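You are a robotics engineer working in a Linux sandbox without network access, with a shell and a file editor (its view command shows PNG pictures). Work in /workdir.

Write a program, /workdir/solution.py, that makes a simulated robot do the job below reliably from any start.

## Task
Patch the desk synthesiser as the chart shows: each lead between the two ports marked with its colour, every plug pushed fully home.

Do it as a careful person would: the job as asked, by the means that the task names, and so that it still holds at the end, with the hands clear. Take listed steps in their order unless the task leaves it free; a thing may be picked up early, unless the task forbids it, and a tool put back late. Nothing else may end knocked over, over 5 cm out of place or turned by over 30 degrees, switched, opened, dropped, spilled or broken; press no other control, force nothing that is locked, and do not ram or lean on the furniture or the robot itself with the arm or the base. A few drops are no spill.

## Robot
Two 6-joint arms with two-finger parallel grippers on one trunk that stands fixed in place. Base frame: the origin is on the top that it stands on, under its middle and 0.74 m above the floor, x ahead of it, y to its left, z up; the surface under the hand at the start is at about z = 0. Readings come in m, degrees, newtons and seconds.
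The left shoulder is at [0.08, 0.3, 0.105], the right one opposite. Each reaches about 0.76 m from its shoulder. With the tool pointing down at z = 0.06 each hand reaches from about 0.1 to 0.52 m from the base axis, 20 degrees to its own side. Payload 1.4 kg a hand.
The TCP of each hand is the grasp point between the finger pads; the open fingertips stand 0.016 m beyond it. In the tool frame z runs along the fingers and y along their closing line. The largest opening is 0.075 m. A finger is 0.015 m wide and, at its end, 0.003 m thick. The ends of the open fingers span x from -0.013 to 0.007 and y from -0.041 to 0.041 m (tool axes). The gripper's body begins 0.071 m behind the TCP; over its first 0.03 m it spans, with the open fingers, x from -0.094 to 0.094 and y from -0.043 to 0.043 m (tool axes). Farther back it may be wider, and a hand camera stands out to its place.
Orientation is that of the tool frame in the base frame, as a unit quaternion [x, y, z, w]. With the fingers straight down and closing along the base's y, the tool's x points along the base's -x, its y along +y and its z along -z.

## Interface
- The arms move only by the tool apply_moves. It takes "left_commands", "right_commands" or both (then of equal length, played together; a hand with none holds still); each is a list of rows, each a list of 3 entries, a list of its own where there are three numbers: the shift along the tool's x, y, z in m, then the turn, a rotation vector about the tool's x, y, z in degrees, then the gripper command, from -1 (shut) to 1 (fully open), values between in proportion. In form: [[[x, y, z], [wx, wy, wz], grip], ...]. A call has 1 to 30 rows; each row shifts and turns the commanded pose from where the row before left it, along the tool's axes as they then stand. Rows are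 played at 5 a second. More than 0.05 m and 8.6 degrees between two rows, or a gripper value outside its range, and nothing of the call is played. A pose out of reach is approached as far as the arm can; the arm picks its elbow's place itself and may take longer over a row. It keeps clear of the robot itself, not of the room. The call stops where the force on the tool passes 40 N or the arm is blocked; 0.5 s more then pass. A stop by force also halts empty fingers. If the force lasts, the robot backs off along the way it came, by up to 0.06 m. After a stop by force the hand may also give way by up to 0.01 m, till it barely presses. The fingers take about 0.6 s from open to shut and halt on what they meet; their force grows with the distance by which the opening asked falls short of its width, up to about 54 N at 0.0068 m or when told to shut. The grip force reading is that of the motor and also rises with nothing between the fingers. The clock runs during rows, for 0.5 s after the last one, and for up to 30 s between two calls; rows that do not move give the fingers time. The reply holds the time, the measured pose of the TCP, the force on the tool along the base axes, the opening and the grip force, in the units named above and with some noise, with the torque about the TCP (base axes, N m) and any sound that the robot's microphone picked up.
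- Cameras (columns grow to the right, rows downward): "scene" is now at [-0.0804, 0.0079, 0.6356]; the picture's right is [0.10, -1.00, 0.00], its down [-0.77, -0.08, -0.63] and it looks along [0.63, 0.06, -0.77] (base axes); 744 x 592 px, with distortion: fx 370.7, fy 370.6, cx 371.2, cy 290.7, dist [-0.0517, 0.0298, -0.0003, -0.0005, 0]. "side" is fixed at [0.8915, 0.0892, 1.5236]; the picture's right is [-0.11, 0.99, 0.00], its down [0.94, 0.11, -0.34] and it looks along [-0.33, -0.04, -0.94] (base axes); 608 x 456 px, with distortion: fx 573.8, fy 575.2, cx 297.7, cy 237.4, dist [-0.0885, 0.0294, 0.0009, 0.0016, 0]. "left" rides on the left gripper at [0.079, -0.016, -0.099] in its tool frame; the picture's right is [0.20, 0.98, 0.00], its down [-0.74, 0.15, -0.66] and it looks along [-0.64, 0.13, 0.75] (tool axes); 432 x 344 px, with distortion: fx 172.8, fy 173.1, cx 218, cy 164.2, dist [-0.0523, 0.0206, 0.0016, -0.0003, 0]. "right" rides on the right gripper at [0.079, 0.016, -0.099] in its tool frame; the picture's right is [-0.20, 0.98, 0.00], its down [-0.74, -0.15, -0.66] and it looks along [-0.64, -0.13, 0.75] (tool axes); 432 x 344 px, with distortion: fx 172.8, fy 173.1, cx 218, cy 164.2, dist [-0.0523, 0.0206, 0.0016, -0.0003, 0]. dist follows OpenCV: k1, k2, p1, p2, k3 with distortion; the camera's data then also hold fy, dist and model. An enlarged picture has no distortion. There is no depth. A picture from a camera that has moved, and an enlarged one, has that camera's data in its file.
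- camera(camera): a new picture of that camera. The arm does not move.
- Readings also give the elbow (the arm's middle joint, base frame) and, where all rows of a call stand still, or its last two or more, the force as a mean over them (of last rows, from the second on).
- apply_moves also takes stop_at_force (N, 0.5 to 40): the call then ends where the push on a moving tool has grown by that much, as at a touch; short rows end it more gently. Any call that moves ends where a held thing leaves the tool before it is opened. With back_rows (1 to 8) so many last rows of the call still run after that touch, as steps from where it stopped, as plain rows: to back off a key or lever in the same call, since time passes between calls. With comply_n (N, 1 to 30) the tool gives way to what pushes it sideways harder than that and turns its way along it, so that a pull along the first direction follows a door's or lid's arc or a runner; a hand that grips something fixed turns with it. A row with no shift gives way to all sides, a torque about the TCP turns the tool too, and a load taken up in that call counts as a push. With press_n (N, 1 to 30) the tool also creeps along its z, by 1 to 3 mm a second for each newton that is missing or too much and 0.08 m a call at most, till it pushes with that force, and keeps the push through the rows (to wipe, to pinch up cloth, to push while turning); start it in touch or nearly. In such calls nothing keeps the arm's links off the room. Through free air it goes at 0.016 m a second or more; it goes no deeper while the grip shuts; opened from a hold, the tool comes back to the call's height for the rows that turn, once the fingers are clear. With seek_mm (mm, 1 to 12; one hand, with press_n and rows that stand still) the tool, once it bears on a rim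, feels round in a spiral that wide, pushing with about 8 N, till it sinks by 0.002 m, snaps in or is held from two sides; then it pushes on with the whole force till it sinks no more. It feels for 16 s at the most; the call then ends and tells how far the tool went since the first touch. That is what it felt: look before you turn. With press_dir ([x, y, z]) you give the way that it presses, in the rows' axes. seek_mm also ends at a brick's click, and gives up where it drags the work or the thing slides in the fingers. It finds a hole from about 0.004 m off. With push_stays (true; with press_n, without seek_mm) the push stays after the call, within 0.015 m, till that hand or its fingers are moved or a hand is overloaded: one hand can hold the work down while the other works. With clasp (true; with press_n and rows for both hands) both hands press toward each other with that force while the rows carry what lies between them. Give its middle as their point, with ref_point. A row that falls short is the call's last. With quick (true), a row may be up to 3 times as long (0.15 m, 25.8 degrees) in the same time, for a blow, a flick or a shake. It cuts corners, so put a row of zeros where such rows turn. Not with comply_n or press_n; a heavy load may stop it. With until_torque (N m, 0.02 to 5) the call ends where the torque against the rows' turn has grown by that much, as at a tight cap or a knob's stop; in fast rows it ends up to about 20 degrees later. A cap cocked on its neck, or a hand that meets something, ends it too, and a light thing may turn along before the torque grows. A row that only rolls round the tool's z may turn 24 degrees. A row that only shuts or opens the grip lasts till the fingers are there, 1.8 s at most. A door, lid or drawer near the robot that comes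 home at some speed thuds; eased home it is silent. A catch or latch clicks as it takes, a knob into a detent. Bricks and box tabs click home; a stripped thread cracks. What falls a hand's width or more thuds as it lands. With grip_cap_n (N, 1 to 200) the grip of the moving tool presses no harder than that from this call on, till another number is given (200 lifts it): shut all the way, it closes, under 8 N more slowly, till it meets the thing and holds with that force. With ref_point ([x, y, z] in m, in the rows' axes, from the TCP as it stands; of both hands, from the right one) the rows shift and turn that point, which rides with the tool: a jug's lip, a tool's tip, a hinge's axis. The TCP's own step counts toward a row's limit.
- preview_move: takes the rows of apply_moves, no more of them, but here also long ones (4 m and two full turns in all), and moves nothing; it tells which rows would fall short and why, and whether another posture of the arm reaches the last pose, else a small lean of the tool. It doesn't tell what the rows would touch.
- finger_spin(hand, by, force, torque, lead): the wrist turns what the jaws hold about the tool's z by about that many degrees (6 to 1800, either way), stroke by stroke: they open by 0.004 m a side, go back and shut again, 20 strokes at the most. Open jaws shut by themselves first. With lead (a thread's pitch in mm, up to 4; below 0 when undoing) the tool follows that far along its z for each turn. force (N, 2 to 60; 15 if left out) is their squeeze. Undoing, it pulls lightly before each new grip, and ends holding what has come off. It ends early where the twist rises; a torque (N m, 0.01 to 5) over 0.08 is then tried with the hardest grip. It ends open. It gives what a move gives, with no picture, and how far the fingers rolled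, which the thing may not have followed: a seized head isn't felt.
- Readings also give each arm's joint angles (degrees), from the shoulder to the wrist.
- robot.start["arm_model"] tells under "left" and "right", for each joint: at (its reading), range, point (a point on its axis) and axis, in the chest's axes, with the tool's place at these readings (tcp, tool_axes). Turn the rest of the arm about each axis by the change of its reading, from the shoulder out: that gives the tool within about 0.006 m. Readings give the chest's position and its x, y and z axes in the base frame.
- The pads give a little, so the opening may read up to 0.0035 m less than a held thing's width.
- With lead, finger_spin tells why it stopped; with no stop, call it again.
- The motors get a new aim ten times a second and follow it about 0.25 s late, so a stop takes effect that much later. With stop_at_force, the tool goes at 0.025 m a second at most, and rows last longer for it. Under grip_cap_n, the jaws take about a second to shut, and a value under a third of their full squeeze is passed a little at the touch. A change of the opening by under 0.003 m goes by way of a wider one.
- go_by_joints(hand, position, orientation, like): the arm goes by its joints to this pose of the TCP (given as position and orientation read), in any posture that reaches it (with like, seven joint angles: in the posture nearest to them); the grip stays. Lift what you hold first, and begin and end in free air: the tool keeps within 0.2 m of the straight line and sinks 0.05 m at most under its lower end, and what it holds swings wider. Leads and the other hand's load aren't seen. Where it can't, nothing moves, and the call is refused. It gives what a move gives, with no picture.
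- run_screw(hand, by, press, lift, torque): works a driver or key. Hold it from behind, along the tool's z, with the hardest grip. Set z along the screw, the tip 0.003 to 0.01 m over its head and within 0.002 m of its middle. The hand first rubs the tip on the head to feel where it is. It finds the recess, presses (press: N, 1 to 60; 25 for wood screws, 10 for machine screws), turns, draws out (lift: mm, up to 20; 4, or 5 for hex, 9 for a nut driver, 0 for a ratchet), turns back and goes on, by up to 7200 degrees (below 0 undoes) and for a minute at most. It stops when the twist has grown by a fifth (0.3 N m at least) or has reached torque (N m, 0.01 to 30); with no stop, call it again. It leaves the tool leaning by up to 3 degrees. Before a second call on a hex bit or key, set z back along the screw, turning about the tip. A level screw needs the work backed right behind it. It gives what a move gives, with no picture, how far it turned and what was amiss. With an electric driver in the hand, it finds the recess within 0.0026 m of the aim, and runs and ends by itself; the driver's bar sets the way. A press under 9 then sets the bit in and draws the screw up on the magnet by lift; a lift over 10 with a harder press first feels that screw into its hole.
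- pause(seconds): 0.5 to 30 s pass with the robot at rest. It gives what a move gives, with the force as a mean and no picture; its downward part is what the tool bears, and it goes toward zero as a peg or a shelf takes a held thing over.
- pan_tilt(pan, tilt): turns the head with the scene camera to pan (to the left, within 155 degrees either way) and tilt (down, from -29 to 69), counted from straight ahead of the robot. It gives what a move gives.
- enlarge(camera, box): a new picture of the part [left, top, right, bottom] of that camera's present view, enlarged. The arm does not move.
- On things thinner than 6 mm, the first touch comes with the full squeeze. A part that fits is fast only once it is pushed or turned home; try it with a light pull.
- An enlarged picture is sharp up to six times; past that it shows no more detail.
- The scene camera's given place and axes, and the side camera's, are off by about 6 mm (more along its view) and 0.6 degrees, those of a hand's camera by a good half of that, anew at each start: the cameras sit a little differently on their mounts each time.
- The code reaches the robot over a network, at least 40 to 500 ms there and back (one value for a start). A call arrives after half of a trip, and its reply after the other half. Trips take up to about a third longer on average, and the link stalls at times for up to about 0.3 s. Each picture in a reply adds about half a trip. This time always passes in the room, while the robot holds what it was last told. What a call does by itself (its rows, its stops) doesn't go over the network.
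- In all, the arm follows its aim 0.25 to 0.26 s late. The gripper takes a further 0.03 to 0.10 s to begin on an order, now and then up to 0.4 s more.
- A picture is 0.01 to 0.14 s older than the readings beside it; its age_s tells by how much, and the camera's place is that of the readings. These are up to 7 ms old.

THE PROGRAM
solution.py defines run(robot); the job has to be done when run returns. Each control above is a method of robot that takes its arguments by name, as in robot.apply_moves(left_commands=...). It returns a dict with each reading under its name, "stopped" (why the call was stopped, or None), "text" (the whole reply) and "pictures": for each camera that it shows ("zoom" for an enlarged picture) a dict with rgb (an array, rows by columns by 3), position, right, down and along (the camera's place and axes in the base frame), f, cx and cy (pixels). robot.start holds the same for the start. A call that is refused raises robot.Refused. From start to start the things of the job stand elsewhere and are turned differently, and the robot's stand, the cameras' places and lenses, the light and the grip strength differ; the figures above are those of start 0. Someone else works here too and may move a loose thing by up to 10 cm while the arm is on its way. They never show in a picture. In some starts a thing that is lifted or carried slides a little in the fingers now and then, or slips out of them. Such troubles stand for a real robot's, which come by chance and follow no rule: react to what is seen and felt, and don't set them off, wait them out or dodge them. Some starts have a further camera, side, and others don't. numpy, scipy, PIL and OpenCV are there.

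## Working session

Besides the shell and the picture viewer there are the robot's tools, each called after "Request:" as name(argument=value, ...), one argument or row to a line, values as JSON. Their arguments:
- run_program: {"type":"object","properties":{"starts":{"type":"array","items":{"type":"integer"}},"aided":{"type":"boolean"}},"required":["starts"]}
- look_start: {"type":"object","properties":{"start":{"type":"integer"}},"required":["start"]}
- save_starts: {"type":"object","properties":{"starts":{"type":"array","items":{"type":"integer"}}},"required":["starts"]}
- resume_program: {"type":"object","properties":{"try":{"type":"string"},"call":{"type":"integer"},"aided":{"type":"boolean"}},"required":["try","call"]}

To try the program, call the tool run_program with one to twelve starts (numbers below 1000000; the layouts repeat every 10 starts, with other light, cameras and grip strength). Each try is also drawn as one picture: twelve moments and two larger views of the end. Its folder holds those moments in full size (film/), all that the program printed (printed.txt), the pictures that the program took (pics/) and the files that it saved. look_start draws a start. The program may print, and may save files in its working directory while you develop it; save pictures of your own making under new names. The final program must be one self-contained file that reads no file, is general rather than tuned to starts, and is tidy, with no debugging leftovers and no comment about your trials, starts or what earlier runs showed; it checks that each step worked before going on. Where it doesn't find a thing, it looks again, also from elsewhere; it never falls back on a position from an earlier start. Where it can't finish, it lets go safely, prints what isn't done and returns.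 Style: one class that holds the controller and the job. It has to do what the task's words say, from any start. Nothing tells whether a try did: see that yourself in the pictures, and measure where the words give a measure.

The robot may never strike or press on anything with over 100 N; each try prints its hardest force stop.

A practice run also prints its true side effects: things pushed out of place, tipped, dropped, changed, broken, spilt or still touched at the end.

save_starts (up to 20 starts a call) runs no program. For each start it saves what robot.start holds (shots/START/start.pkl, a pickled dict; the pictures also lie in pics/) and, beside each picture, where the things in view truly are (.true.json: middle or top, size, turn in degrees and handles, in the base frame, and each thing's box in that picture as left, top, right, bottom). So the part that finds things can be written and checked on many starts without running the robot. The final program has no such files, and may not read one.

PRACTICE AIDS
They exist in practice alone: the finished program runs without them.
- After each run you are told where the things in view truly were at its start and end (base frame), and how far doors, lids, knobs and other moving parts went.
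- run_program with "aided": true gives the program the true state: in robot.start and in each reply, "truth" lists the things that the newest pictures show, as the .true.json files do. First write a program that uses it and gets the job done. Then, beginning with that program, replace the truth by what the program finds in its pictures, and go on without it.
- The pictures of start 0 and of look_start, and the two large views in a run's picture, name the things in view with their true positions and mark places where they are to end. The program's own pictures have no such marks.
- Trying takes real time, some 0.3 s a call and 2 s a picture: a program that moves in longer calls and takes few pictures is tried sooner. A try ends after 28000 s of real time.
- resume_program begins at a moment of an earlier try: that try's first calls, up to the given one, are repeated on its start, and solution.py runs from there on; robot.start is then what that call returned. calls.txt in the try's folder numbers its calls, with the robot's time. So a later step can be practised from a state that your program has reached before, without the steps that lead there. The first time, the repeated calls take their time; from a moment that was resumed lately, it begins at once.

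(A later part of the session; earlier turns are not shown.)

```bash
cd /workdir && wc -l src/*.py && cat src/a_head.py src/b_motion.py
```

```text
  253 src/a_head.py
  179 src/b_motion.py
  222 src/c_vision.py
  223 src/d_plugs.py
   99 src/e_plan.py
  145 src/f_steps.py
  259 src/g_hand.py
  135 src/h_job.py
 1515 total
"""Patches the desk synthesiser as its chart shows.

The printed ports of the panel are the reference for all cameras and both arms.
A plug is taken at a slant, so that leaning the hand the other way stands it
upright; it is steered into its port by sight, pushed home and checked.
Lengths are in metres and angles in radians, unless they are marked with DEG.
"""
import contextlib
import itertools
from types import SimpleNamespace

import cv2
import numpy as np
from scipy.interpolate import interp1d
from scipy.ndimage import maximum_filter
from scipy.optimize import least_squares, linear_sum_assignment
from scipy.spatial.distance import cdist
from scipy.spatial.transform import Rotation

DEG = np.pi / 180
X, Y, Z = np.eye(3)
HANDS = {"left": 1, "right": -1}

# Arm: link lengths, the tool seen from the wrist, joint ranges and stiffness (N m).
SHOULDER_OUT, UPPER_ARM, FOREARM, WRIST = 0.02, 0.2641, 0.2522, 0.0739
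TOOL = np.array([0.044, 0, 0.1663])
JOINT_LOW = np.array([-120, -22, 20, -87, -87, -117]) * DEG
JOINT_HIGH = np.array([120, 100, 150, 87, 87, 117]) * DEG
STIFFNESS = np.array([80, 80, 80, 10, 10, 10])

# Synthesiser, in a frame at its middle port: five columns of three ports.
PANEL_Z, MAT_Z = 0.055, 0.009
PORTS = np.array([[0.048 * row, 0.058 * col, 0] for col in range(-2, 3) for row in range(-1, 2)])
KNOBS = PORTS[1::3] + [-0.104, 0, 0]

# Chart, in the plane of its sheet: a dot for each port, then the dots of the legend.
SHEET_AXES = np.array([[0.5, 0, 0.866], [0, 1, 0], [-0.866, 0, 0.5]])
SHEET_DOTS = np.array([[-0.2 + 0.0432 * row, -0.177 + 0.0522 * col, 0]
                       for col in range(5) for row in range(3)]
                      + [[-0.2525 + 0.042 * row, 0.075, 0] for row in range(6)])

# Plug: its point is the shoulder between body and shaft, its axis runs to the tip.
SHAFT, SHAFT_RADIUS, BODY, BODY_RADIUS, TAIL = 0.03, 0.0031, 0.028, 0.007, 0.038
SPAN = 0.265  # how far apart the tails of a lead may be without straining it
DROP, TRAIL = 0.338, 0.07  # a plug hangs this far below and behind its mate, held level
ALOFT = 0.15  # a tip this high above the panel clears the loops of finished leads
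PINCH = np.array([-0.001, 0, 0.0105])  # where the fingers hold the middle of a plug's body
STEADY = 0.016  # this deep in a port, a plug stands by itself
BODY_SIDES, SHAFT_SIDES, SHOULDER, TIP = slice(0, 16), slice(16, 30), slice(34, 38), slice(42, 49)  # of its outline

# Angles between the fingers and a held plug, positive with its tip on the camera's side.
SLANTS = np.array([33, 40, 46, 50, 53, 56, 65, 75, 90, 105, 120, -60, -75, -90, -105, -120]) * DEG
STANDS = (SLANTS > 0) & (SLANTS < 60 * DEG)  # those at which it can be stood in a port
HEADINGS = np.arange(-180, 180, 5) * DEG

# Lead colours: hue and its spread in degrees, and the least saturation.
COLOURS = {"red": (3, 11, 0.42), "orange": (24, 10, 0.55), "yellow": (50, 13, 0.42),
           "green": (122, 35, 0.22), "blue": (219, 20, 0.33), "white": None}


class Setback(Exception):
    """A step did not work; the job looks again and may try it anew."""


def norm(v):
    return np.linalg.norm(v, axis=-1)


def dot(a, b):
    return (a * b).sum(-1)


def unit(v):
    return v / np.maximum(norm(v), 1e-12)[..., None]


def ramp(x, low, high):
    return np.clip((x - low) / (high - low), 0, 1)


def turn(axis, angle):
    """Rotation matrices about one axis, for any array of angles."""
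    cross = np.cross(np.eye(3), axis)
    angle = np.asarray(angle)[..., None, None]
    return np.eye(3) + np.sin(angle) * cross + (1 - np.cos(angle)) * (cross @ cross)


def pose(place, axes=np.eye(3)):
    place = np.asarray(place)
    frame = np.zeros(np.broadcast_shapes(place.shape[:-1], axes.shape[:-2]) + (4, 4))
    frame[..., :3, :3], frame[..., :3, 3], frame[..., 3, 3] = axes, place, 1
    return frame


def twist(motion):
    """The pose made of a shift and a rotation vector."""
    return pose(motion[:3], Rotation.from_rotvec(motion[3:]).as_matrix())


def aimed(heading, lean):
    """Tool axes with the fingers leaning from straight down toward a heading, the camera behind them."""
    return turn(Z, heading) @ turn(Y, np.pi - np.asarray(lean))


def shifted(frame, shift):
    return pose(frame[..., :3, 3] + shift, frame[..., :3, :3])


def out_of(frame, points):
    return points @ frame[:3, :3].T + frame[:3, 3]


def into(frame, points):
    return (points - frame[:3, 3]) @ frame[:3, :3]


def grid(*ranges):
    return np.stack(np.meshgrid(*ranges, indexing="ij"), -1)


def box_distance(points, low, high):
    beyond = np.maximum(low - points, points - high)
    return norm(np.maximum(beyond, 0)) + np.minimum(beyond.max(-1), 0)


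def line_distance(points, start, end):
    along = np.clip((points - start) @ (end - start) / dot(end - start, end - start), 0, 1)
    return norm(points - start - along[..., None] * (end - start))


def project(view, points):
    local = into(view.frame, points)
    return local[..., :2] / np.maximum(local[..., 2:], 1e-3) * view.f + view.centre


def sample(view, image, points):
    """The values of an image of this view at points in the room; zero outside it."""
    pixels = project(view, points).reshape(-1, 2).astype(np.float32)
    padded = np.pad(np.clip(pixels, -9, 9999), ((0, -len(pixels) % 256), (0, 0)))
    values = cv2.remap(image, padded.reshape(-1, 256, 2), None, cv2.INTER_LINEAR)
    return values.reshape(len(padded), -1)[:len(pixels)].reshape(points.shape[:-1] + image.shape[2:])


def in_picture(view, points):
    pixels = project(view, points)
    return ((pixels > 1) & (pixels < np.array(view.rgb.shape[1::-1]) - 2)).all(-1)


class Patcher:
    """The controller of both arms and the patching job."""

    def __init__(self, robot):
        self.robot = robot
        self.reading = robot.start
        self.random = np.random.default_rng(0)
        self.lenses = dict(robot.start["pictures"])
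        self.scene_fix = np.eye(4)
        self.synth = self.mat = None
        self.chart = pose([0.265, 0, 0], SHEET_AXES)  # kept clear of, widely, till it has been seen
        self.marks = []
        self.overview = []
        self.plugs = []
        self.wanted = {}
        self.arms = {}
        for hand, side in HANDS.items():
            base = np.array(robot.start["arm_model"][hand]["point"][0]) * [1, 1, 0]
            arm = SimpleNamespace(hand=hand, side=side, base=base + robot.start["chest position"],
                                  grip=1.0, held=None, errors=np.zeros(18), sightings=[])
            arm.command = self.read_pose(arm)
            arm.mount = np.linalg.inv(arm.command) @ self.camera_pose(self.lenses[hand])
            self.arms[hand] = arm

    # Kinematics

    @staticmethod
    def chain(arm, joints):
        """The tool's pose, and a point and the axis of each joint."""
        swing, shoulder, elbow, bend, wag, roll = np.moveaxis(joints, -1, 0)
        plane = turn(Z, swing)
        points = [arm.base + 0 * plane[..., 0], arm.base + SHOULDER_OUT * plane[..., 0]]
        for length, pitch in zip((UPPER_ARM, FOREARM, WRIST), np.cumsum([shoulder, elbow, bend], 0)):
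            link = plane @ turn(Y, pitch)
            points.append(points[-1] + length * link[..., 2])
        tool = link @ turn(X, -wag) @ turn(Z, roll)
        axes = [plane[..., 2]] + [plane[..., 1]] * 3 + [-link[..., 0], tool[..., 2]]
        return pose(points[-1] + tool @ TOOL, tool), np.stack(points + points[-1:], -2), np.stack(axes, -2)

    @staticmethod
    def solve(arm, tool):
        """The joint angles for tool poses; the elbow comes out straight beyond reach."""
        wrist = tool[..., :3, 3] - tool[..., :3, :3] @ TOOL - arm.base
        swing = np.arctan2(wrist[..., 1], wrist[..., 0])
        axes = turn(Z, -swing) @ tool[..., :3, :3]
        pitch = np.arctan2(axes[..., 0, 2], axes[..., 2, 2]) % (2 * np.pi)
        wag = np.arcsin(np.clip(axes[..., 1, 2], -1, 1))
        roll = np.arctan2(axes[..., 1, 0], axes[..., 1, 1])
        out = norm(wrist[..., :2]) - SHOULDER_OUT - WRIST * np.sin(pitch)
        up = wrist[..., 2] - WRIST * np.cos(pitch)
        fold = (out ** 2 + up ** 2 - UPPER_ARM ** 2 - FOREARM ** 2) / (2 * UPPER_ARM * FOREARM)
        elbow = np.arccos(np.clip(fold, -1, 1))
        shoulder = np.arctan2(out, up) - np.arctan2(FOREARM * np.sin(elbow), UPPER_ARM + FOREARM * np.cos(elbow))
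        return np.stack([swing, shoulder, elbow, pitch - shoulder - elbow, wag, roll], -1)

    def joint_errors(self, arm, joints, errors):
        """How far the joints truly are from their readings: offsets, and sag under the hand."""
        tool, points, axes = self.chain(arm, joints)
        weight = (tool @ [-0.035, 0, -0.1, 1])[..., None, :3]
        lever = dot(np.cross(weight - points, -Z), axes)
        return errors[:6] + lever * np.r_[0, errors[6:9], 0, 0]

    def true_pose(self, arm, joints, errors=None):
        errors = arm.errors if errors is None else errors
        return shifted(self.chain(arm, joints + self.joint_errors(arm, joints, errors))[0], errors[9:12])

    def joints_for(self, arm, tool):
        """The joint readings at which the tool truly has these poses."""
        joints = self.solve(arm, shifted(tool, -arm.errors[9:12]))
        return joints - self.joint_errors(arm, joints - arm.errors[:6], arm.errors)

    def joints_near(self, arm, tool):
        """Joint readings for a pose as near to this one as reach, joint ranges and the chart allow."""
        leans = turn(unit(np.cross(tool[:3, 3] - arm.base, Z)), np.arange(0, 60, 2) * DEG)
        aims = pose(tool[:3, 3], leans @ tool[:3, :3])
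        joints = self.joints_for(arm, aims)
        aim = aims[np.argmax((joints[:, 2] > JOINT_LOW[2] + 6 * DEG) & (joints[:, 3] < JOINT_HIGH[3]))]
        for _ in range(4):
            joints = np.clip(self.joints_for(arm, aim), JOINT_LOW, JOINT_HIGH)
            aim = shifted(aim, (tool - self.true_pose(arm, joints))[:3, 3] * (joints[2] > JOINT_LOW[2]))
        swung = joints + np.arange(25)[:, None] * [arm.side * DEG, 0, 0, 0, 0, 0]
        return swung[np.argmax(self.brush(arm, swung) < 0.004)]

    def read_pose(self, arm):
        axes = Rotation.from_quat(self.reading[arm.hand + "_orientation"]).as_matrix()
        return pose(self.reading[arm.hand + "_position"], axes)

    def joints(self, arm):
        """The joints as read, less the play by which the first one trails its motor."""
        joints = self.solve(arm, self.read_pose(arm))
        joints[0] -= 0.16 * DEG * np.tanh((self.solve(arm, arm.command)[0] - joints[0]) / (0.1 * DEG))
        return joints

    def tool(self, arm):
        return self.true_pose(arm, self.joints(arm))

    def opening(self, arm):
        return self.reading[arm.hand + "_gripper_width"]

    def other(self, arm):
        return next(each for each in self.arms.values() if each is not arm)

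    def holder(self, plug):
        return next((arm for arm in self.arms.values() if arm.held is plug), None)

    # Motion

    def play(self, arm, path, step=0.042, swing=7.8 * DEG, eased=False):
        """Sends the arm along straight pieces between sets of joint angles; eased, nothing is set swinging."""
        def hops(joints):
            poses = np.r_[[arm.command], self.chain(arm, joints)[0]]
            changes = np.linalg.inv(poses[:-1]) @ poses[1:]
            return changes[:, :3, 3], Rotation.from_matrix(changes[:, :3, :3]).as_rotvec()

        corners = np.array([self.solve(arm, arm.command), *path])
        fine = interp1d(np.linspace(0, 1, len(corners)), corners, axis=0)(np.linspace(0, 1, 20 * len(path) + 1))
        shifts, turns = hops(fine[1:])
        need = np.cumsum(np.r_[0, np.maximum(norm(shifts) / step, norm(turns) / swing) + 1e-6])
        shares = np.linspace(0, 1, int(max(2 * need[-1], 24) if eased else need[-1]) + 2)[1:]
        shares -= eased * np.sin(2 * np.pi * shares) / (2 * np.pi)
        shifts, turns = hops(interp1d(need / need[-1], fine, axis=0)(np.clip(shares, 0, 1)))
        rows = [[shift, vector, arm.grip] for shift, vector in zip(shifts.tolist(), (turns / DEG).tolist())]
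        arm.command = self.chain(arm, corners[-1])[0]
        for first in range(0, len(rows), 30):
            self.send(arm, rows[first:first + 30])

    def send(self, arm, rows, **options):
        self.reading = self.robot.apply_moves(**{arm.hand + "_commands": rows}, **options)
        self.overview = []
        stopped = self.reading["stopped"]
        if stopped or "out of reach" in self.reading["text"]:
            arm.command = self.read_pose(arm)
            if not stopped:
                with contextlib.suppress(self.robot.Refused):
                    self.reading = self.robot.go_by_joints(hand=arm.hand, position=self.reading[arm.hand + "_position"],
                                                           orientation=self.reading[arm.hand + "_orientation"])
            raise Setback(f"the {arm.hand} arm fell short: {stopped or 'out of reach'}")
        for each in self.arms.values():
            if each.held and self.opening(each) < 0.009:
                raise Setback(f"the {each.held.colour} plug has slipped from the {each.hand} hand")

    def set_fingers(self, arm, opening):
        arm.grip = float(2 * opening / 0.075 - 1)
        self.send(arm, [[[0, 0, 0], [0, 0, 0], arm.grip]] * 2)

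    def steer(self, arm, now, goal, give=1.0):
        """One step that moves the command by what the tool lacks, never far past where it is."""
        lack = Rotation.from_matrix(goal[:3, :3] @ now[:3, :3].T).as_rotvec()
        axes = Rotation.from_rotvec(lack).as_matrix() @ arm.command[:3, :3]
        wish = self.solve(arm, pose(arm.command[:3, 3] + goal[:3, 3] - now[:3, 3], axes))
        there, lead = self.joints_for(arm, goal), give * np.array([1.2, 1.5, 1.8, 2.5, 2.5, 2]) * DEG
        self.play(arm, [np.clip(wish, there - lead, there + lead)], 0.008, 3 * DEG)

    def settle(self, arm, goal, tolerance, tries=6):
        for _ in range(tries):
            if norm(self.tool(arm)[:3, 3] - goal[:3, 3]) < tolerance:
                break
            self.steer(arm, self.tool(arm), goal)
        return norm(self.tool(arm)[:3, 3] - goal[:3, 3])

    def glide(self, arm, goal, step=0.012):
        """Moves the tool along a straight line."""
        start = self.tool(arm)
        change = Rotation.from_matrix(start[:3, :3].T @ goal[:3, :3]).as_rotvec()
        shares = np.linspace(0, 1, 6)[1:, None]
        poses = pose(start[:3, 3] + shares * (goal - start)[:3, 3],
                     start[:3, :3] @ Rotation.from_rotvec(shares * change).as_matrix())
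        self.play(arm, [self.joints_near(arm, each) for each in poses], step, 6 * DEG)

    def travel(self, arm, goal):
        """Moves to a set of joint angles by a short way that keeps clear of things."""
        start = self.joints(arm)
        shares = (1 - np.cos(np.linspace(0, np.pi, 31))) / 2
        bends = np.sin(np.pi * shares[:, None] * [1, 2, 3]) / [1, 1.5, 3]
        line = start + shares[:, None] * (goal - start)
        ends = self.clearance(arm, line[[0, -1]], self.opening(arm), arm.held)
        room = np.minimum(0.022 if arm.held else 0.035, np.minimum(ends[0] + 0.12 * shares, ends[1] + 0.12 * shares[::-1]) - 0.002)
        best, spread = np.zeros((1, 3, 6)), np.array([5, 7, 9, 12, 12, 12]) * DEG
        for _ in range(8):
            paths = np.clip(line + bends @ best, JOINT_LOW, JOINT_HIGH)
            tools = self.true_pose(arm, paths)
            lack = np.maximum(room - self.clearance(arm, paths, self.opening(arm), arm.held), 0)
            span = self.span(arm, tools)
            strain = np.maximum(span - max(SPAN, span[0, 0], span[0, -1]), 0)
            trouble = (lack * (1 + lack / 0.01) + 3 * self.brush(arm, paths) + strain).sum(1)
            length = (norm(np.diff(tools[..., :3, 3], axis=1)) + 0.05 * norm(np.diff(paths, axis=1))).sum(1)
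            order = np.argsort(10 * trouble + length)
            if len(best) == 1 and trouble[0] < 0.003:
                break
            keep = best[order[:4]]
            best = np.r_[keep, keep[self.random.integers(len(keep), size=36)] + self.random.normal(size=(36, 3, 6)) * spread]
            spread = spread * 0.72
        self.play(arm, paths[order[0], 1:], 0.022 if arm.held else 0.04)

    def reach(self, arm, goal, opening):
        """Brings an empty hand to a set of joint angles, with the other arm out of the way unless it holds a plug."""
        if not self.other(arm).held:
            self.rest(self.other(arm))
        arm.grip = float(2 * opening / 0.075 - 1)
        self.travel(arm, goal)

    def rest(self, arm):
        """Draws the arm back to its own side, out of the head camera's way."""
        joints = np.array([0, -12, 82, 70, 0, 0]) * DEG
        if abs(self.joints(arm) - joints).max() > 4 * DEG:
            self.travel(arm, joints)

    # Keeping clear

    @staticmethod
    def hand_balls(arm, opening, laden):
        """Balls (x, y, z, radius) that fill the fingers, the gripper, its camera and a held plug."""
        balls = [(0.085, -0.017 * arm.side, -0.106, 0.02), (-0.044, 0, -0.12, 0.034), (-0.044, 0, -0.166, 0.04)]
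        balls += [(x, -0.2 * x * arm.side, -0.108, 0.008) for x in (0.01, 0.03, 0.05)]
        balls += [(x, y, -0.08, 0.021) for x in (-0.075, -0.044, -0.013) for y in (-0.026, 0.026)]
        for back in (0.002, 0.009, 0.02, 0.035, 0.055):
            radius = 0.0015 + 0.14 * back
            for x in np.linspace(0.007 - radius, 1.5 * radius - 0.006 - 1.1 * back, 2 + int(back / 0.02)):
                balls += [(x, side * (opening / 2 + radius), 0.016 - back, radius) for side in (-1, 1)]
        if laden:
            balls += [(*arm.grasp.point + t * arm.grasp.axis, 0.005) for t in (0, 0.013, 0.026)]
        return np.array(balls)

    def clearance(self, arm, joints, opening, skip=None, working=False):
        """The least gap between the hand and other things; working fingers may come nearer to the ground."""
        tools, balls = self.true_pose(arm, joints), self.hand_balls(arm, opening, arm.held and not working)
        points = (balls[:, :3] @ np.swapaxes(tools[..., :3, :3], -1, -2) + tools[..., None, :3, 3]).astype("f4")
        local = into(self.synth, points)
        gaps = np.minimum(points[..., 2], box_distance(into(self.mat, points), [-0.18, -0.405, -1], [0.163, 0.405, -0.046]))
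        gaps = np.minimum(gaps, box_distance(local, [-0.128, -0.15, -1], [0.08, 0.15, 0]))
        if working:
            gaps = gaps + 0.008 * ramp(balls[:, 2], -0.07, -0.01)
        else:
            other = self.other(arm)
            links = self.chain(other, self.joints(other))[1]
            gaps = np.minimum(gaps, np.minimum(line_distance(points, *links[2:4]), line_distance(points, *links[3:5])) - 0.06)
            bulk = self.hand_balls(other, self.opening(other), other.held)
            apart = cdist(points.reshape(-1, 3), out_of(self.tool(other), bulk[:, :3])) - bulk[:, 3]
            gaps = np.minimum(gaps, apart.min(1).reshape(gaps.shape) - 0.01)
        mirrored = np.dstack([local[..., 0], abs(local[..., 1]), local[..., 2]]).reshape(local.shape)
        gaps = np.minimum(gaps, box_distance(mirrored, [-0.132, 0.15, -1], [0.084, 0.162, 0.004]))
        gaps = np.minimum(gaps, box_distance(mirrored, [-0.114, -1, -1], [-0.094, 0.126, 0.017]))
        gaps = np.minimum(gaps, self.chart_distance(points) - (0 if self.wanted else 0.035))
        gaps = np.minimum(gaps, norm(points[..., :2] - arm.base[:2]) - 0.12)
        for plug in self.plugs:
            if plug is not skip and plug.point is not None and not self.holder(plug):
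                gaps = np.minimum(gaps, line_distance(points, plug.point + 0.023 * plug.axis,
                                                      plug.point - TAIL * plug.axis) - BODY_RADIUS)
        return (gaps - balls[:, 3]).min(-1)

    def chart_distance(self, points):
        return box_distance(into(self.chart, points), [-0.305, -0.21, -0.004], [0, 0.21, 0])

    def brush(self, arm, joints):
        """How far the upper arm or the forearm would reach into the chart."""
        links = self.chain(arm, joints + arm.errors[:6])[1] + arm.errors[9:12]
        shares = np.linspace(0, 1, 14)[:, None]
        points = np.concatenate([links[..., i:i + 1, :] * (1 - shares) + links[..., i + 1:i + 2, :] * shares
                                 for i in (1, 2)], -2)
        radii = np.tile(0.035 + 0.04 * (shares[:, 0] - 0.45) ** 2, 2)
        return np.maximum(radii - self.chart_distance(points), 0).max(-1)

    def tangle(self, tools, skip):
        """How deep the hand would reach into the loops of the other leads that stand in the panel."""
        points = np.swapaxes(tools @ np.array([[0, 0, 0.01, 1], [-0.01, 0, -0.04, 1], [0, 0, -0.09, 1], [0.085, 0, -0.106, 1]]).T, -1, -2)
        depth = 0
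        for plug in self.plugs[::2]:
            if None not in (plug.port, plug.mate.port) and plug.colour != skip.colour:
                aside = line_distance(points[..., :2], plug.point[:2], plug.mate.point[:2])
                depth = depth + np.maximum(np.minimum(0.06 - aside, 0.24 - points[..., 2]), 0).mean(-1)
        return depth

    def span(self, arm, tools):
        """How far the held plug's tail would be from that of its mate, if that one is held or plugged in."""
        def tails(arm, tools):
            return (tools @ np.append(arm.grasp.point - (TAIL + 0.015) * arm.grasp.axis, 1))[..., :3]

        other = self.other(arm)
        if arm.held and other.held:
            return norm(tails(arm, tools) - tails(other, self.tool(other)))
        if arm.held and arm.held.mate.port is not None:
            return norm(tails(arm, tools) - arm.held.mate.point - (TAIL + 0.015) * Z)
        return np.zeros(tools.shape[:-2])
```

```bash
cd /workdir && cat src/c_vision.py
```

```text
    # Cameras

    @staticmethod
    def camera_pose(picture):
        axes = np.array([picture["right"], picture["down"], picture["along"]]).T
        return pose(picture["position"], Rotation.from_matrix(axes).as_matrix())

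    def camera_frame(self, camera):
        if camera == "scene":
            return self.scene_fix @ self.camera_pose(self.lenses["scene"])
        arm = self.arms[camera]
        return self.tool(arm) @ arm.mount @ twist(arm.errors[12:])

    def look(self, camera, targets, margin=0.02):
        """An enlarged view of one or more places, as far as the camera takes them in."""
        lens, frame = self.lenses[camera], self.camera_frame(camera)
        whole = SimpleNamespace(frame=frame, f=lens["f"], centre=[lens["cx"], lens["cy"]])
        full = np.array(lens["rgb"].shape[1::-1])
        rim = np.reshape(targets, (-1, 1, 3)) + margin * np.r_[frame[:3, :2].T, -frame[:3, :2].T]
        rim = np.clip(project(whole, rim.reshape(-1, 3)), 0, full)
        half = full / 2 * np.clip((np.ptp(rim, axis=0) / full).max(), 1 / 7, 1)
        middle = np.clip((rim.min(0) + rim.max(0)) / 2, half, full - half)
        box = np.r_[middle - half, middle + half].round().astype(int).tolist()
        picture = self.robot.enlarge(camera=camera, box=box)["pictures"]["zoom"]
        return SimpleNamespace(camera=camera, frame=frame, rgb=picture["rgb"].astype(np.float32) / 255,
                               f=picture["f"], centre=np.array([picture["cx"], picture["cy"]]), layers={},
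                               hands=[(arm, self.tool(arm), self.opening(arm)) for arm in self.arms.values()])

    # Panel and chart

    @staticmethod
    def ink(view, frame, middle, half, step):
        """A face-on map of the dark print round a point of a plane."""
        xs, ys = (np.arange(-round(h / step), round(h / step) + 1) * step for h in half)
        points = out_of(frame, grid(xs, ys, [0])[:, :, 0] + middle)
        shown = in_picture(view, points)
        grey = sample(view, view.rgb, points).mean(-1)
        paper = cv2.morphologyEx(grey, cv2.MORPH_CLOSE, np.ones((int(0.011 / step) | 1,) * 2))
        return (paper - grey) / (paper + 0.08) * shown

    @staticmethod
    def ring(step, radius, hole):
        reach = round(0.0108 / step)
        r = norm(grid(*[np.arange(-reach, reach + 1) * step] * 2))
        soft = max(0.0006, 0.8 * step)
        return (0.8 * ramp(hole - r, -soft / 2, soft / 2) + 0.6 * np.exp(-((r - radius) / soft) ** 2)).astype("f4")

    @staticmethod
    def best_shift(responses, spots, step):
        """Where a pattern of spots meets the most response, each in its map: mean and shift."""
        total = sum(np.roll(response, -(spot[:2] / step).round().astype(int), (0, 1))
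                    for response, spot in zip(responses, spots)) / len(spots)
        index = np.unravel_index(total.argmax(), total.shape)
        return total.max(), np.append((index - (np.array(total.shape) - 1) / 2) * step, 0)

    @staticmethod
    def widened(response):
        return cv2.GaussianBlur(cv2.dilate(np.maximum(response, 0) ** 2, np.ones((7, 7))), (0, 0), 1.5)

    def search_panel(self, view, guess, reach, turns):
        """The pose near the guess at which the panel's marks show best in this view."""
        ink, responses = self.ink(view, guess, 0, (reach + 0.09, reach + 0.14), 0.0008), []
        for _, pattern in self.marks:
            pattern = cv2.GaussianBlur(pattern, (3, 3), 0)[::2, ::2]
            padded = np.pad(ink, [(size // 2, (size - 1) // 2) for size in pattern.shape])
            responses.append(self.widened(cv2.matchTemplate(padded, pattern, cv2.TM_CCOEFF_NORMED)))
        spots = np.array([middle for middle, _ in self.marks])
        fits = [(*self.best_shift(responses, spots @ turn(Z, yaw).T, 0.0008), yaw) for yaw in turns]
        _, shift, yaw = max(fits, key=lambda fit: fit[0])
        return guess @ pose(shift, turn(Z, yaw))

    def match_marks(self, view, synth, reach, least=0.66):
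        """The panel's marks that show within reach of where they should, and their pixels."""
        step, found, pixels = 0.0004, [], []
        for middle, pattern in self.marks:
            half = (np.array(pattern.shape) // 2) * step
            if not in_picture(view, out_of(synth, middle + grid([-1, 1], [-1, 1], [0]) * [*half, 0] * 0.7)).all():
                continue
            match = cv2.matchTemplate(self.ink(view, synth, middle, half + reach, step), pattern, cv2.TM_CCOEFF_NORMED)
            i, j = np.unravel_index(match.argmax(), match.shape)
            if match[i, j] < least or not (0 < i < len(match) - 1 and 0 < j < match.shape[1] - 1):
                continue
            fine = [(a - c) / min(2 * (a - 2 * b + c), -1e-9)
                    for a, b, c in (match[i - 1:i + 2, j], match[i, j - 1:j + 2])]
            shift = (np.add((i, j), fine) - (np.array(match.shape) - 1) / 2) * step
            found.append(middle)
            pixels.append(project(view, out_of(synth, middle + [*shift, 0])))
        return np.reshape(found, (-1, 3)), np.reshape(pixels, (-1, 2))

    def register(self, view, slack=0.003):
        """Corrects the view's pose by the marks on the panel; returns how many of them agree."""
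        first, motion = view.frame, np.zeros(6)
        spread = np.repeat([slack, 3 * slack], 3)

        def misses(motion):
            view.frame = first @ twist(motion * spread)
            return np.r_[(project(view, out_of(self.synth, found)) - pixels).ravel() / 0.4, motion]

        for reach in (0.014, 0.003):
            found, pixels = self.match_marks(view, self.synth, reach)
            for loss in ("soft_l1", "cauchy"):
                motion = least_squares(misses, motion, loss=loss, f_scale=1.5, max_nfev=40).x
            agreeing = (norm(misses(motion)[:-6].reshape(-1, 2)) < 3).sum()
        if agreeing < 2:
            view.frame = first
        return agreeing

    def find_panel(self):
        """Finds the synthesiser, corrects the head camera by it and learns its lettering."""
        ahead = pose([0.43, 0, PANEL_Z])
        for pan, tilt in ((0, 55), (-20, 50), (20, 50), (0, 40)):
            self.reading = self.robot.pan_tilt(pan=pan, tilt=tilt)
            self.lenses["scene"] = self.robot.camera(camera="scene")["pictures"]["scene"]
            view = self.look("scene", ahead[:3, 3], 0.28)
            self.marks = [(port, self.ring(0.0004, 0.0081, 0.0038)) for port in PORTS]
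            self.synth = self.search_panel(view, ahead, 0.2, np.arange(-40, 41, 2) * DEG)
            view = self.look("scene", self.synth[:3, 3], 0.13)
            if self.follow_panel(view, self.synth) and self.register(view) >= 12:
                self.scene_fix = view.frame @ np.linalg.inv(self.camera_pose(self.lenses["scene"]))
                for label in np.r_[PORTS + 0.0175 * X, PORTS[::3] - 0.027 * X]:
                    self.marks.append((label, self.ink(view, self.synth, label, (0.0072, 0.018), 0.0004)))
                self.mat = self.synth
                return
        raise Setback("the synthesiser was not found")

    def follow_panel(self, view, guess):
        """Slides and turns the synthesiser's pose on the desk till it fits a head camera view."""
        found, pixels = self.match_marks(view, guess, 0.008)
        if len(found) < 5:
            return False

        def moved(slide):
            return guess @ pose([*slide[:2], 0], turn(Z, slide[2]))

        fit = least_squares(lambda slide: (project(view, out_of(moved(slide), found)) - pixels).ravel(),
                            np.zeros(3), loss="soft_l1")
        if np.median(abs(fit.fun)) > 4:
            return False
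        self.synth = moved(fit.x)
        return True

    def track_panel(self):
        """Checks where the synthesiser stands now; returns the head camera's view of it."""
        view = self.look("scene", self.synth[:3, 3], 0.13)
        if not self.follow_panel(view, self.synth):
            guess = self.search_panel(self.look("scene", self.synth[:3, 3], 0.25), self.synth, 0.13, np.arange(-30, 31, 2) * DEG)
            view = self.look("scene", guess[:3, 3], 0.13)
            if not self.follow_panel(view, guess):
                raise Setback("the synthesiser's ports do not show")
        for plug in self.plugs:
            if plug.port is not None:
                plug.point = np.append(self.hole(plug.port)[:2], plug.point[2])
        return view

    def hole(self, port):
        return out_of(self.synth, PORTS[port])

    def learn_errors(self, arm, view):
        """Refits the arm's errors to all camera poses that the panel has shown so far."""
        arm.sightings.append((self.joints(arm), view.frame))
        joints, frames = map(np.array, zip(*arm.sightings))
        spread = np.repeat([2 * DEG, 0.009, 0.002, 0.003, 0.005, 0.4 * DEG], [9, 2, 1, 2, 1, 3])
        probes = np.array([[0, 0, 0.04, 1], [0.06, 0, 0.16, 1], [-0.06, 0, 0.16, 1], [0, -0.08, 0.16, 1]]).T

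        def misses(errors):
            cameras = self.true_pose(arm, joints, errors * spread) @ arm.mount @ twist((errors * spread)[12:])
            return np.r_[((cameras - frames) @ probes)[:, :3].ravel() / 0.0007, errors]

        arm.errors = least_squares(misses, arm.errors / spread, loss="soft_l1", f_scale=2).x * spread

    def read_chart(self, view):
        """Finds the chart in a view and notes the colour that it gives each port."""
        step, fits = 0.001, []
        for x, yaw in itertools.product(np.arange(0.2, 0.33, 0.012), np.arange(-12, 13, 3) * DEG):
            sheet = pose([x, 0, 0], turn(Z, yaw) @ SHEET_AXES) @ pose([-0.15, 0, 0])
            response = self.widened(self.dot_response(view, sheet, (0.15, 0.32), step))
            score, shift = self.best_shift(itertools.repeat(response), SHEET_DOTS + 0.15 * X, step)
            fits.append((score - abs(shift[0]), sheet @ pose(shift + 0.15 * X)))
        sheet = max(fits, key=lambda fit: fit[0])[1]
        spots, scores = [], []
        for spot in SHEET_DOTS:
            response = self.dot_response(view, sheet @ pose(spot), (0.018, 0.018), step / 2)
            index = np.unravel_index(response.argmax(), response.shape)
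            spots.append(spot + np.append(np.subtract(index, len(response) // 2) * step / 2, 0))
            scores.append(response.max())
        pixels = project(view, out_of(sheet, np.array(spots)))

        def standing(place):
            return pose([*place[:2], 0], turn(Z, place[2]) @ SHEET_AXES)

        fit = least_squares(lambda place: (project(view, out_of(standing(place), SHEET_DOTS)) - pixels).ravel(),
                            [*sheet[:2, 3], 0], loss="soft_l1")
        if min(scores[:15]) < 0.3 or np.median(abs(fit.fun)) > 2.5:
            return False
        patch = grid([-1, 0, 1], [-1, 0, 1], [0]).reshape(-1, 3) * 0.003
        spots = np.array(spots)[:, None] + patch
        fill = np.median(sample(view, view.rgb, out_of(sheet, spots)), 1)
        beside = np.concatenate([spots + 0.018 * Y, spots - 0.018 * Y], 1)
        paper = np.percentile(sample(view, view.rgb, out_of(sheet, beside)).mean(-1), 70, axis=1)
        likeness = np.array([self.colour_map(fill[None], colour, 2)[0] for colour in COLOURS])
        likeness[-1] *= ramp(fill.mean(1) / (paper + 0.001), 0.8, 1.2)
        rows, ports = linear_sum_assignment(np.repeat(likeness[:, :15], 2, 0), maximize=True)
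        if likeness[rows // 2, ports].min() < 0.1:
            return False
        self.chart = standing(fit.x)
        self.wanted = dict(zip(COLOURS, ports.reshape(-1, 2).tolist()))
        return True

    @staticmethod
    def dot_response(view, sheet, half, step):
        """A face-on map of how much each place of the sheet looks like the middle of a dot."""
        xs, ys = (np.arange(-round(h / step), round(h / step) + 1) * step for h in half)
        image = sample(view, view.rgb, out_of(sheet, grid(xs, ys, [0])[:, :, 0])).min(-1)
        down, across = np.gradient(cv2.GaussianBlur(image, (0, 0), 0.0006 / step))
        slope = (down + 1j * across) ** 2
        slope /= abs(slope) + (12 * step) ** 2
        offsets = grid(*[np.arange(-round(0.012 / step), round(0.012 / step) + 1) * step] * 2) @ [1, 1j]
        rim = np.exp(-((abs(offsets) - 0.0085) / 0.0016) ** 2)
        rim = rim / rim.sum() * np.exp(2j * np.angle(offsets))
        return sum(cv2.matchTemplate(part(slope).astype("f4"), part(rim).astype("f4"), cv2.TM_CCORR)
                   for part in (np.real, np.imag))
```

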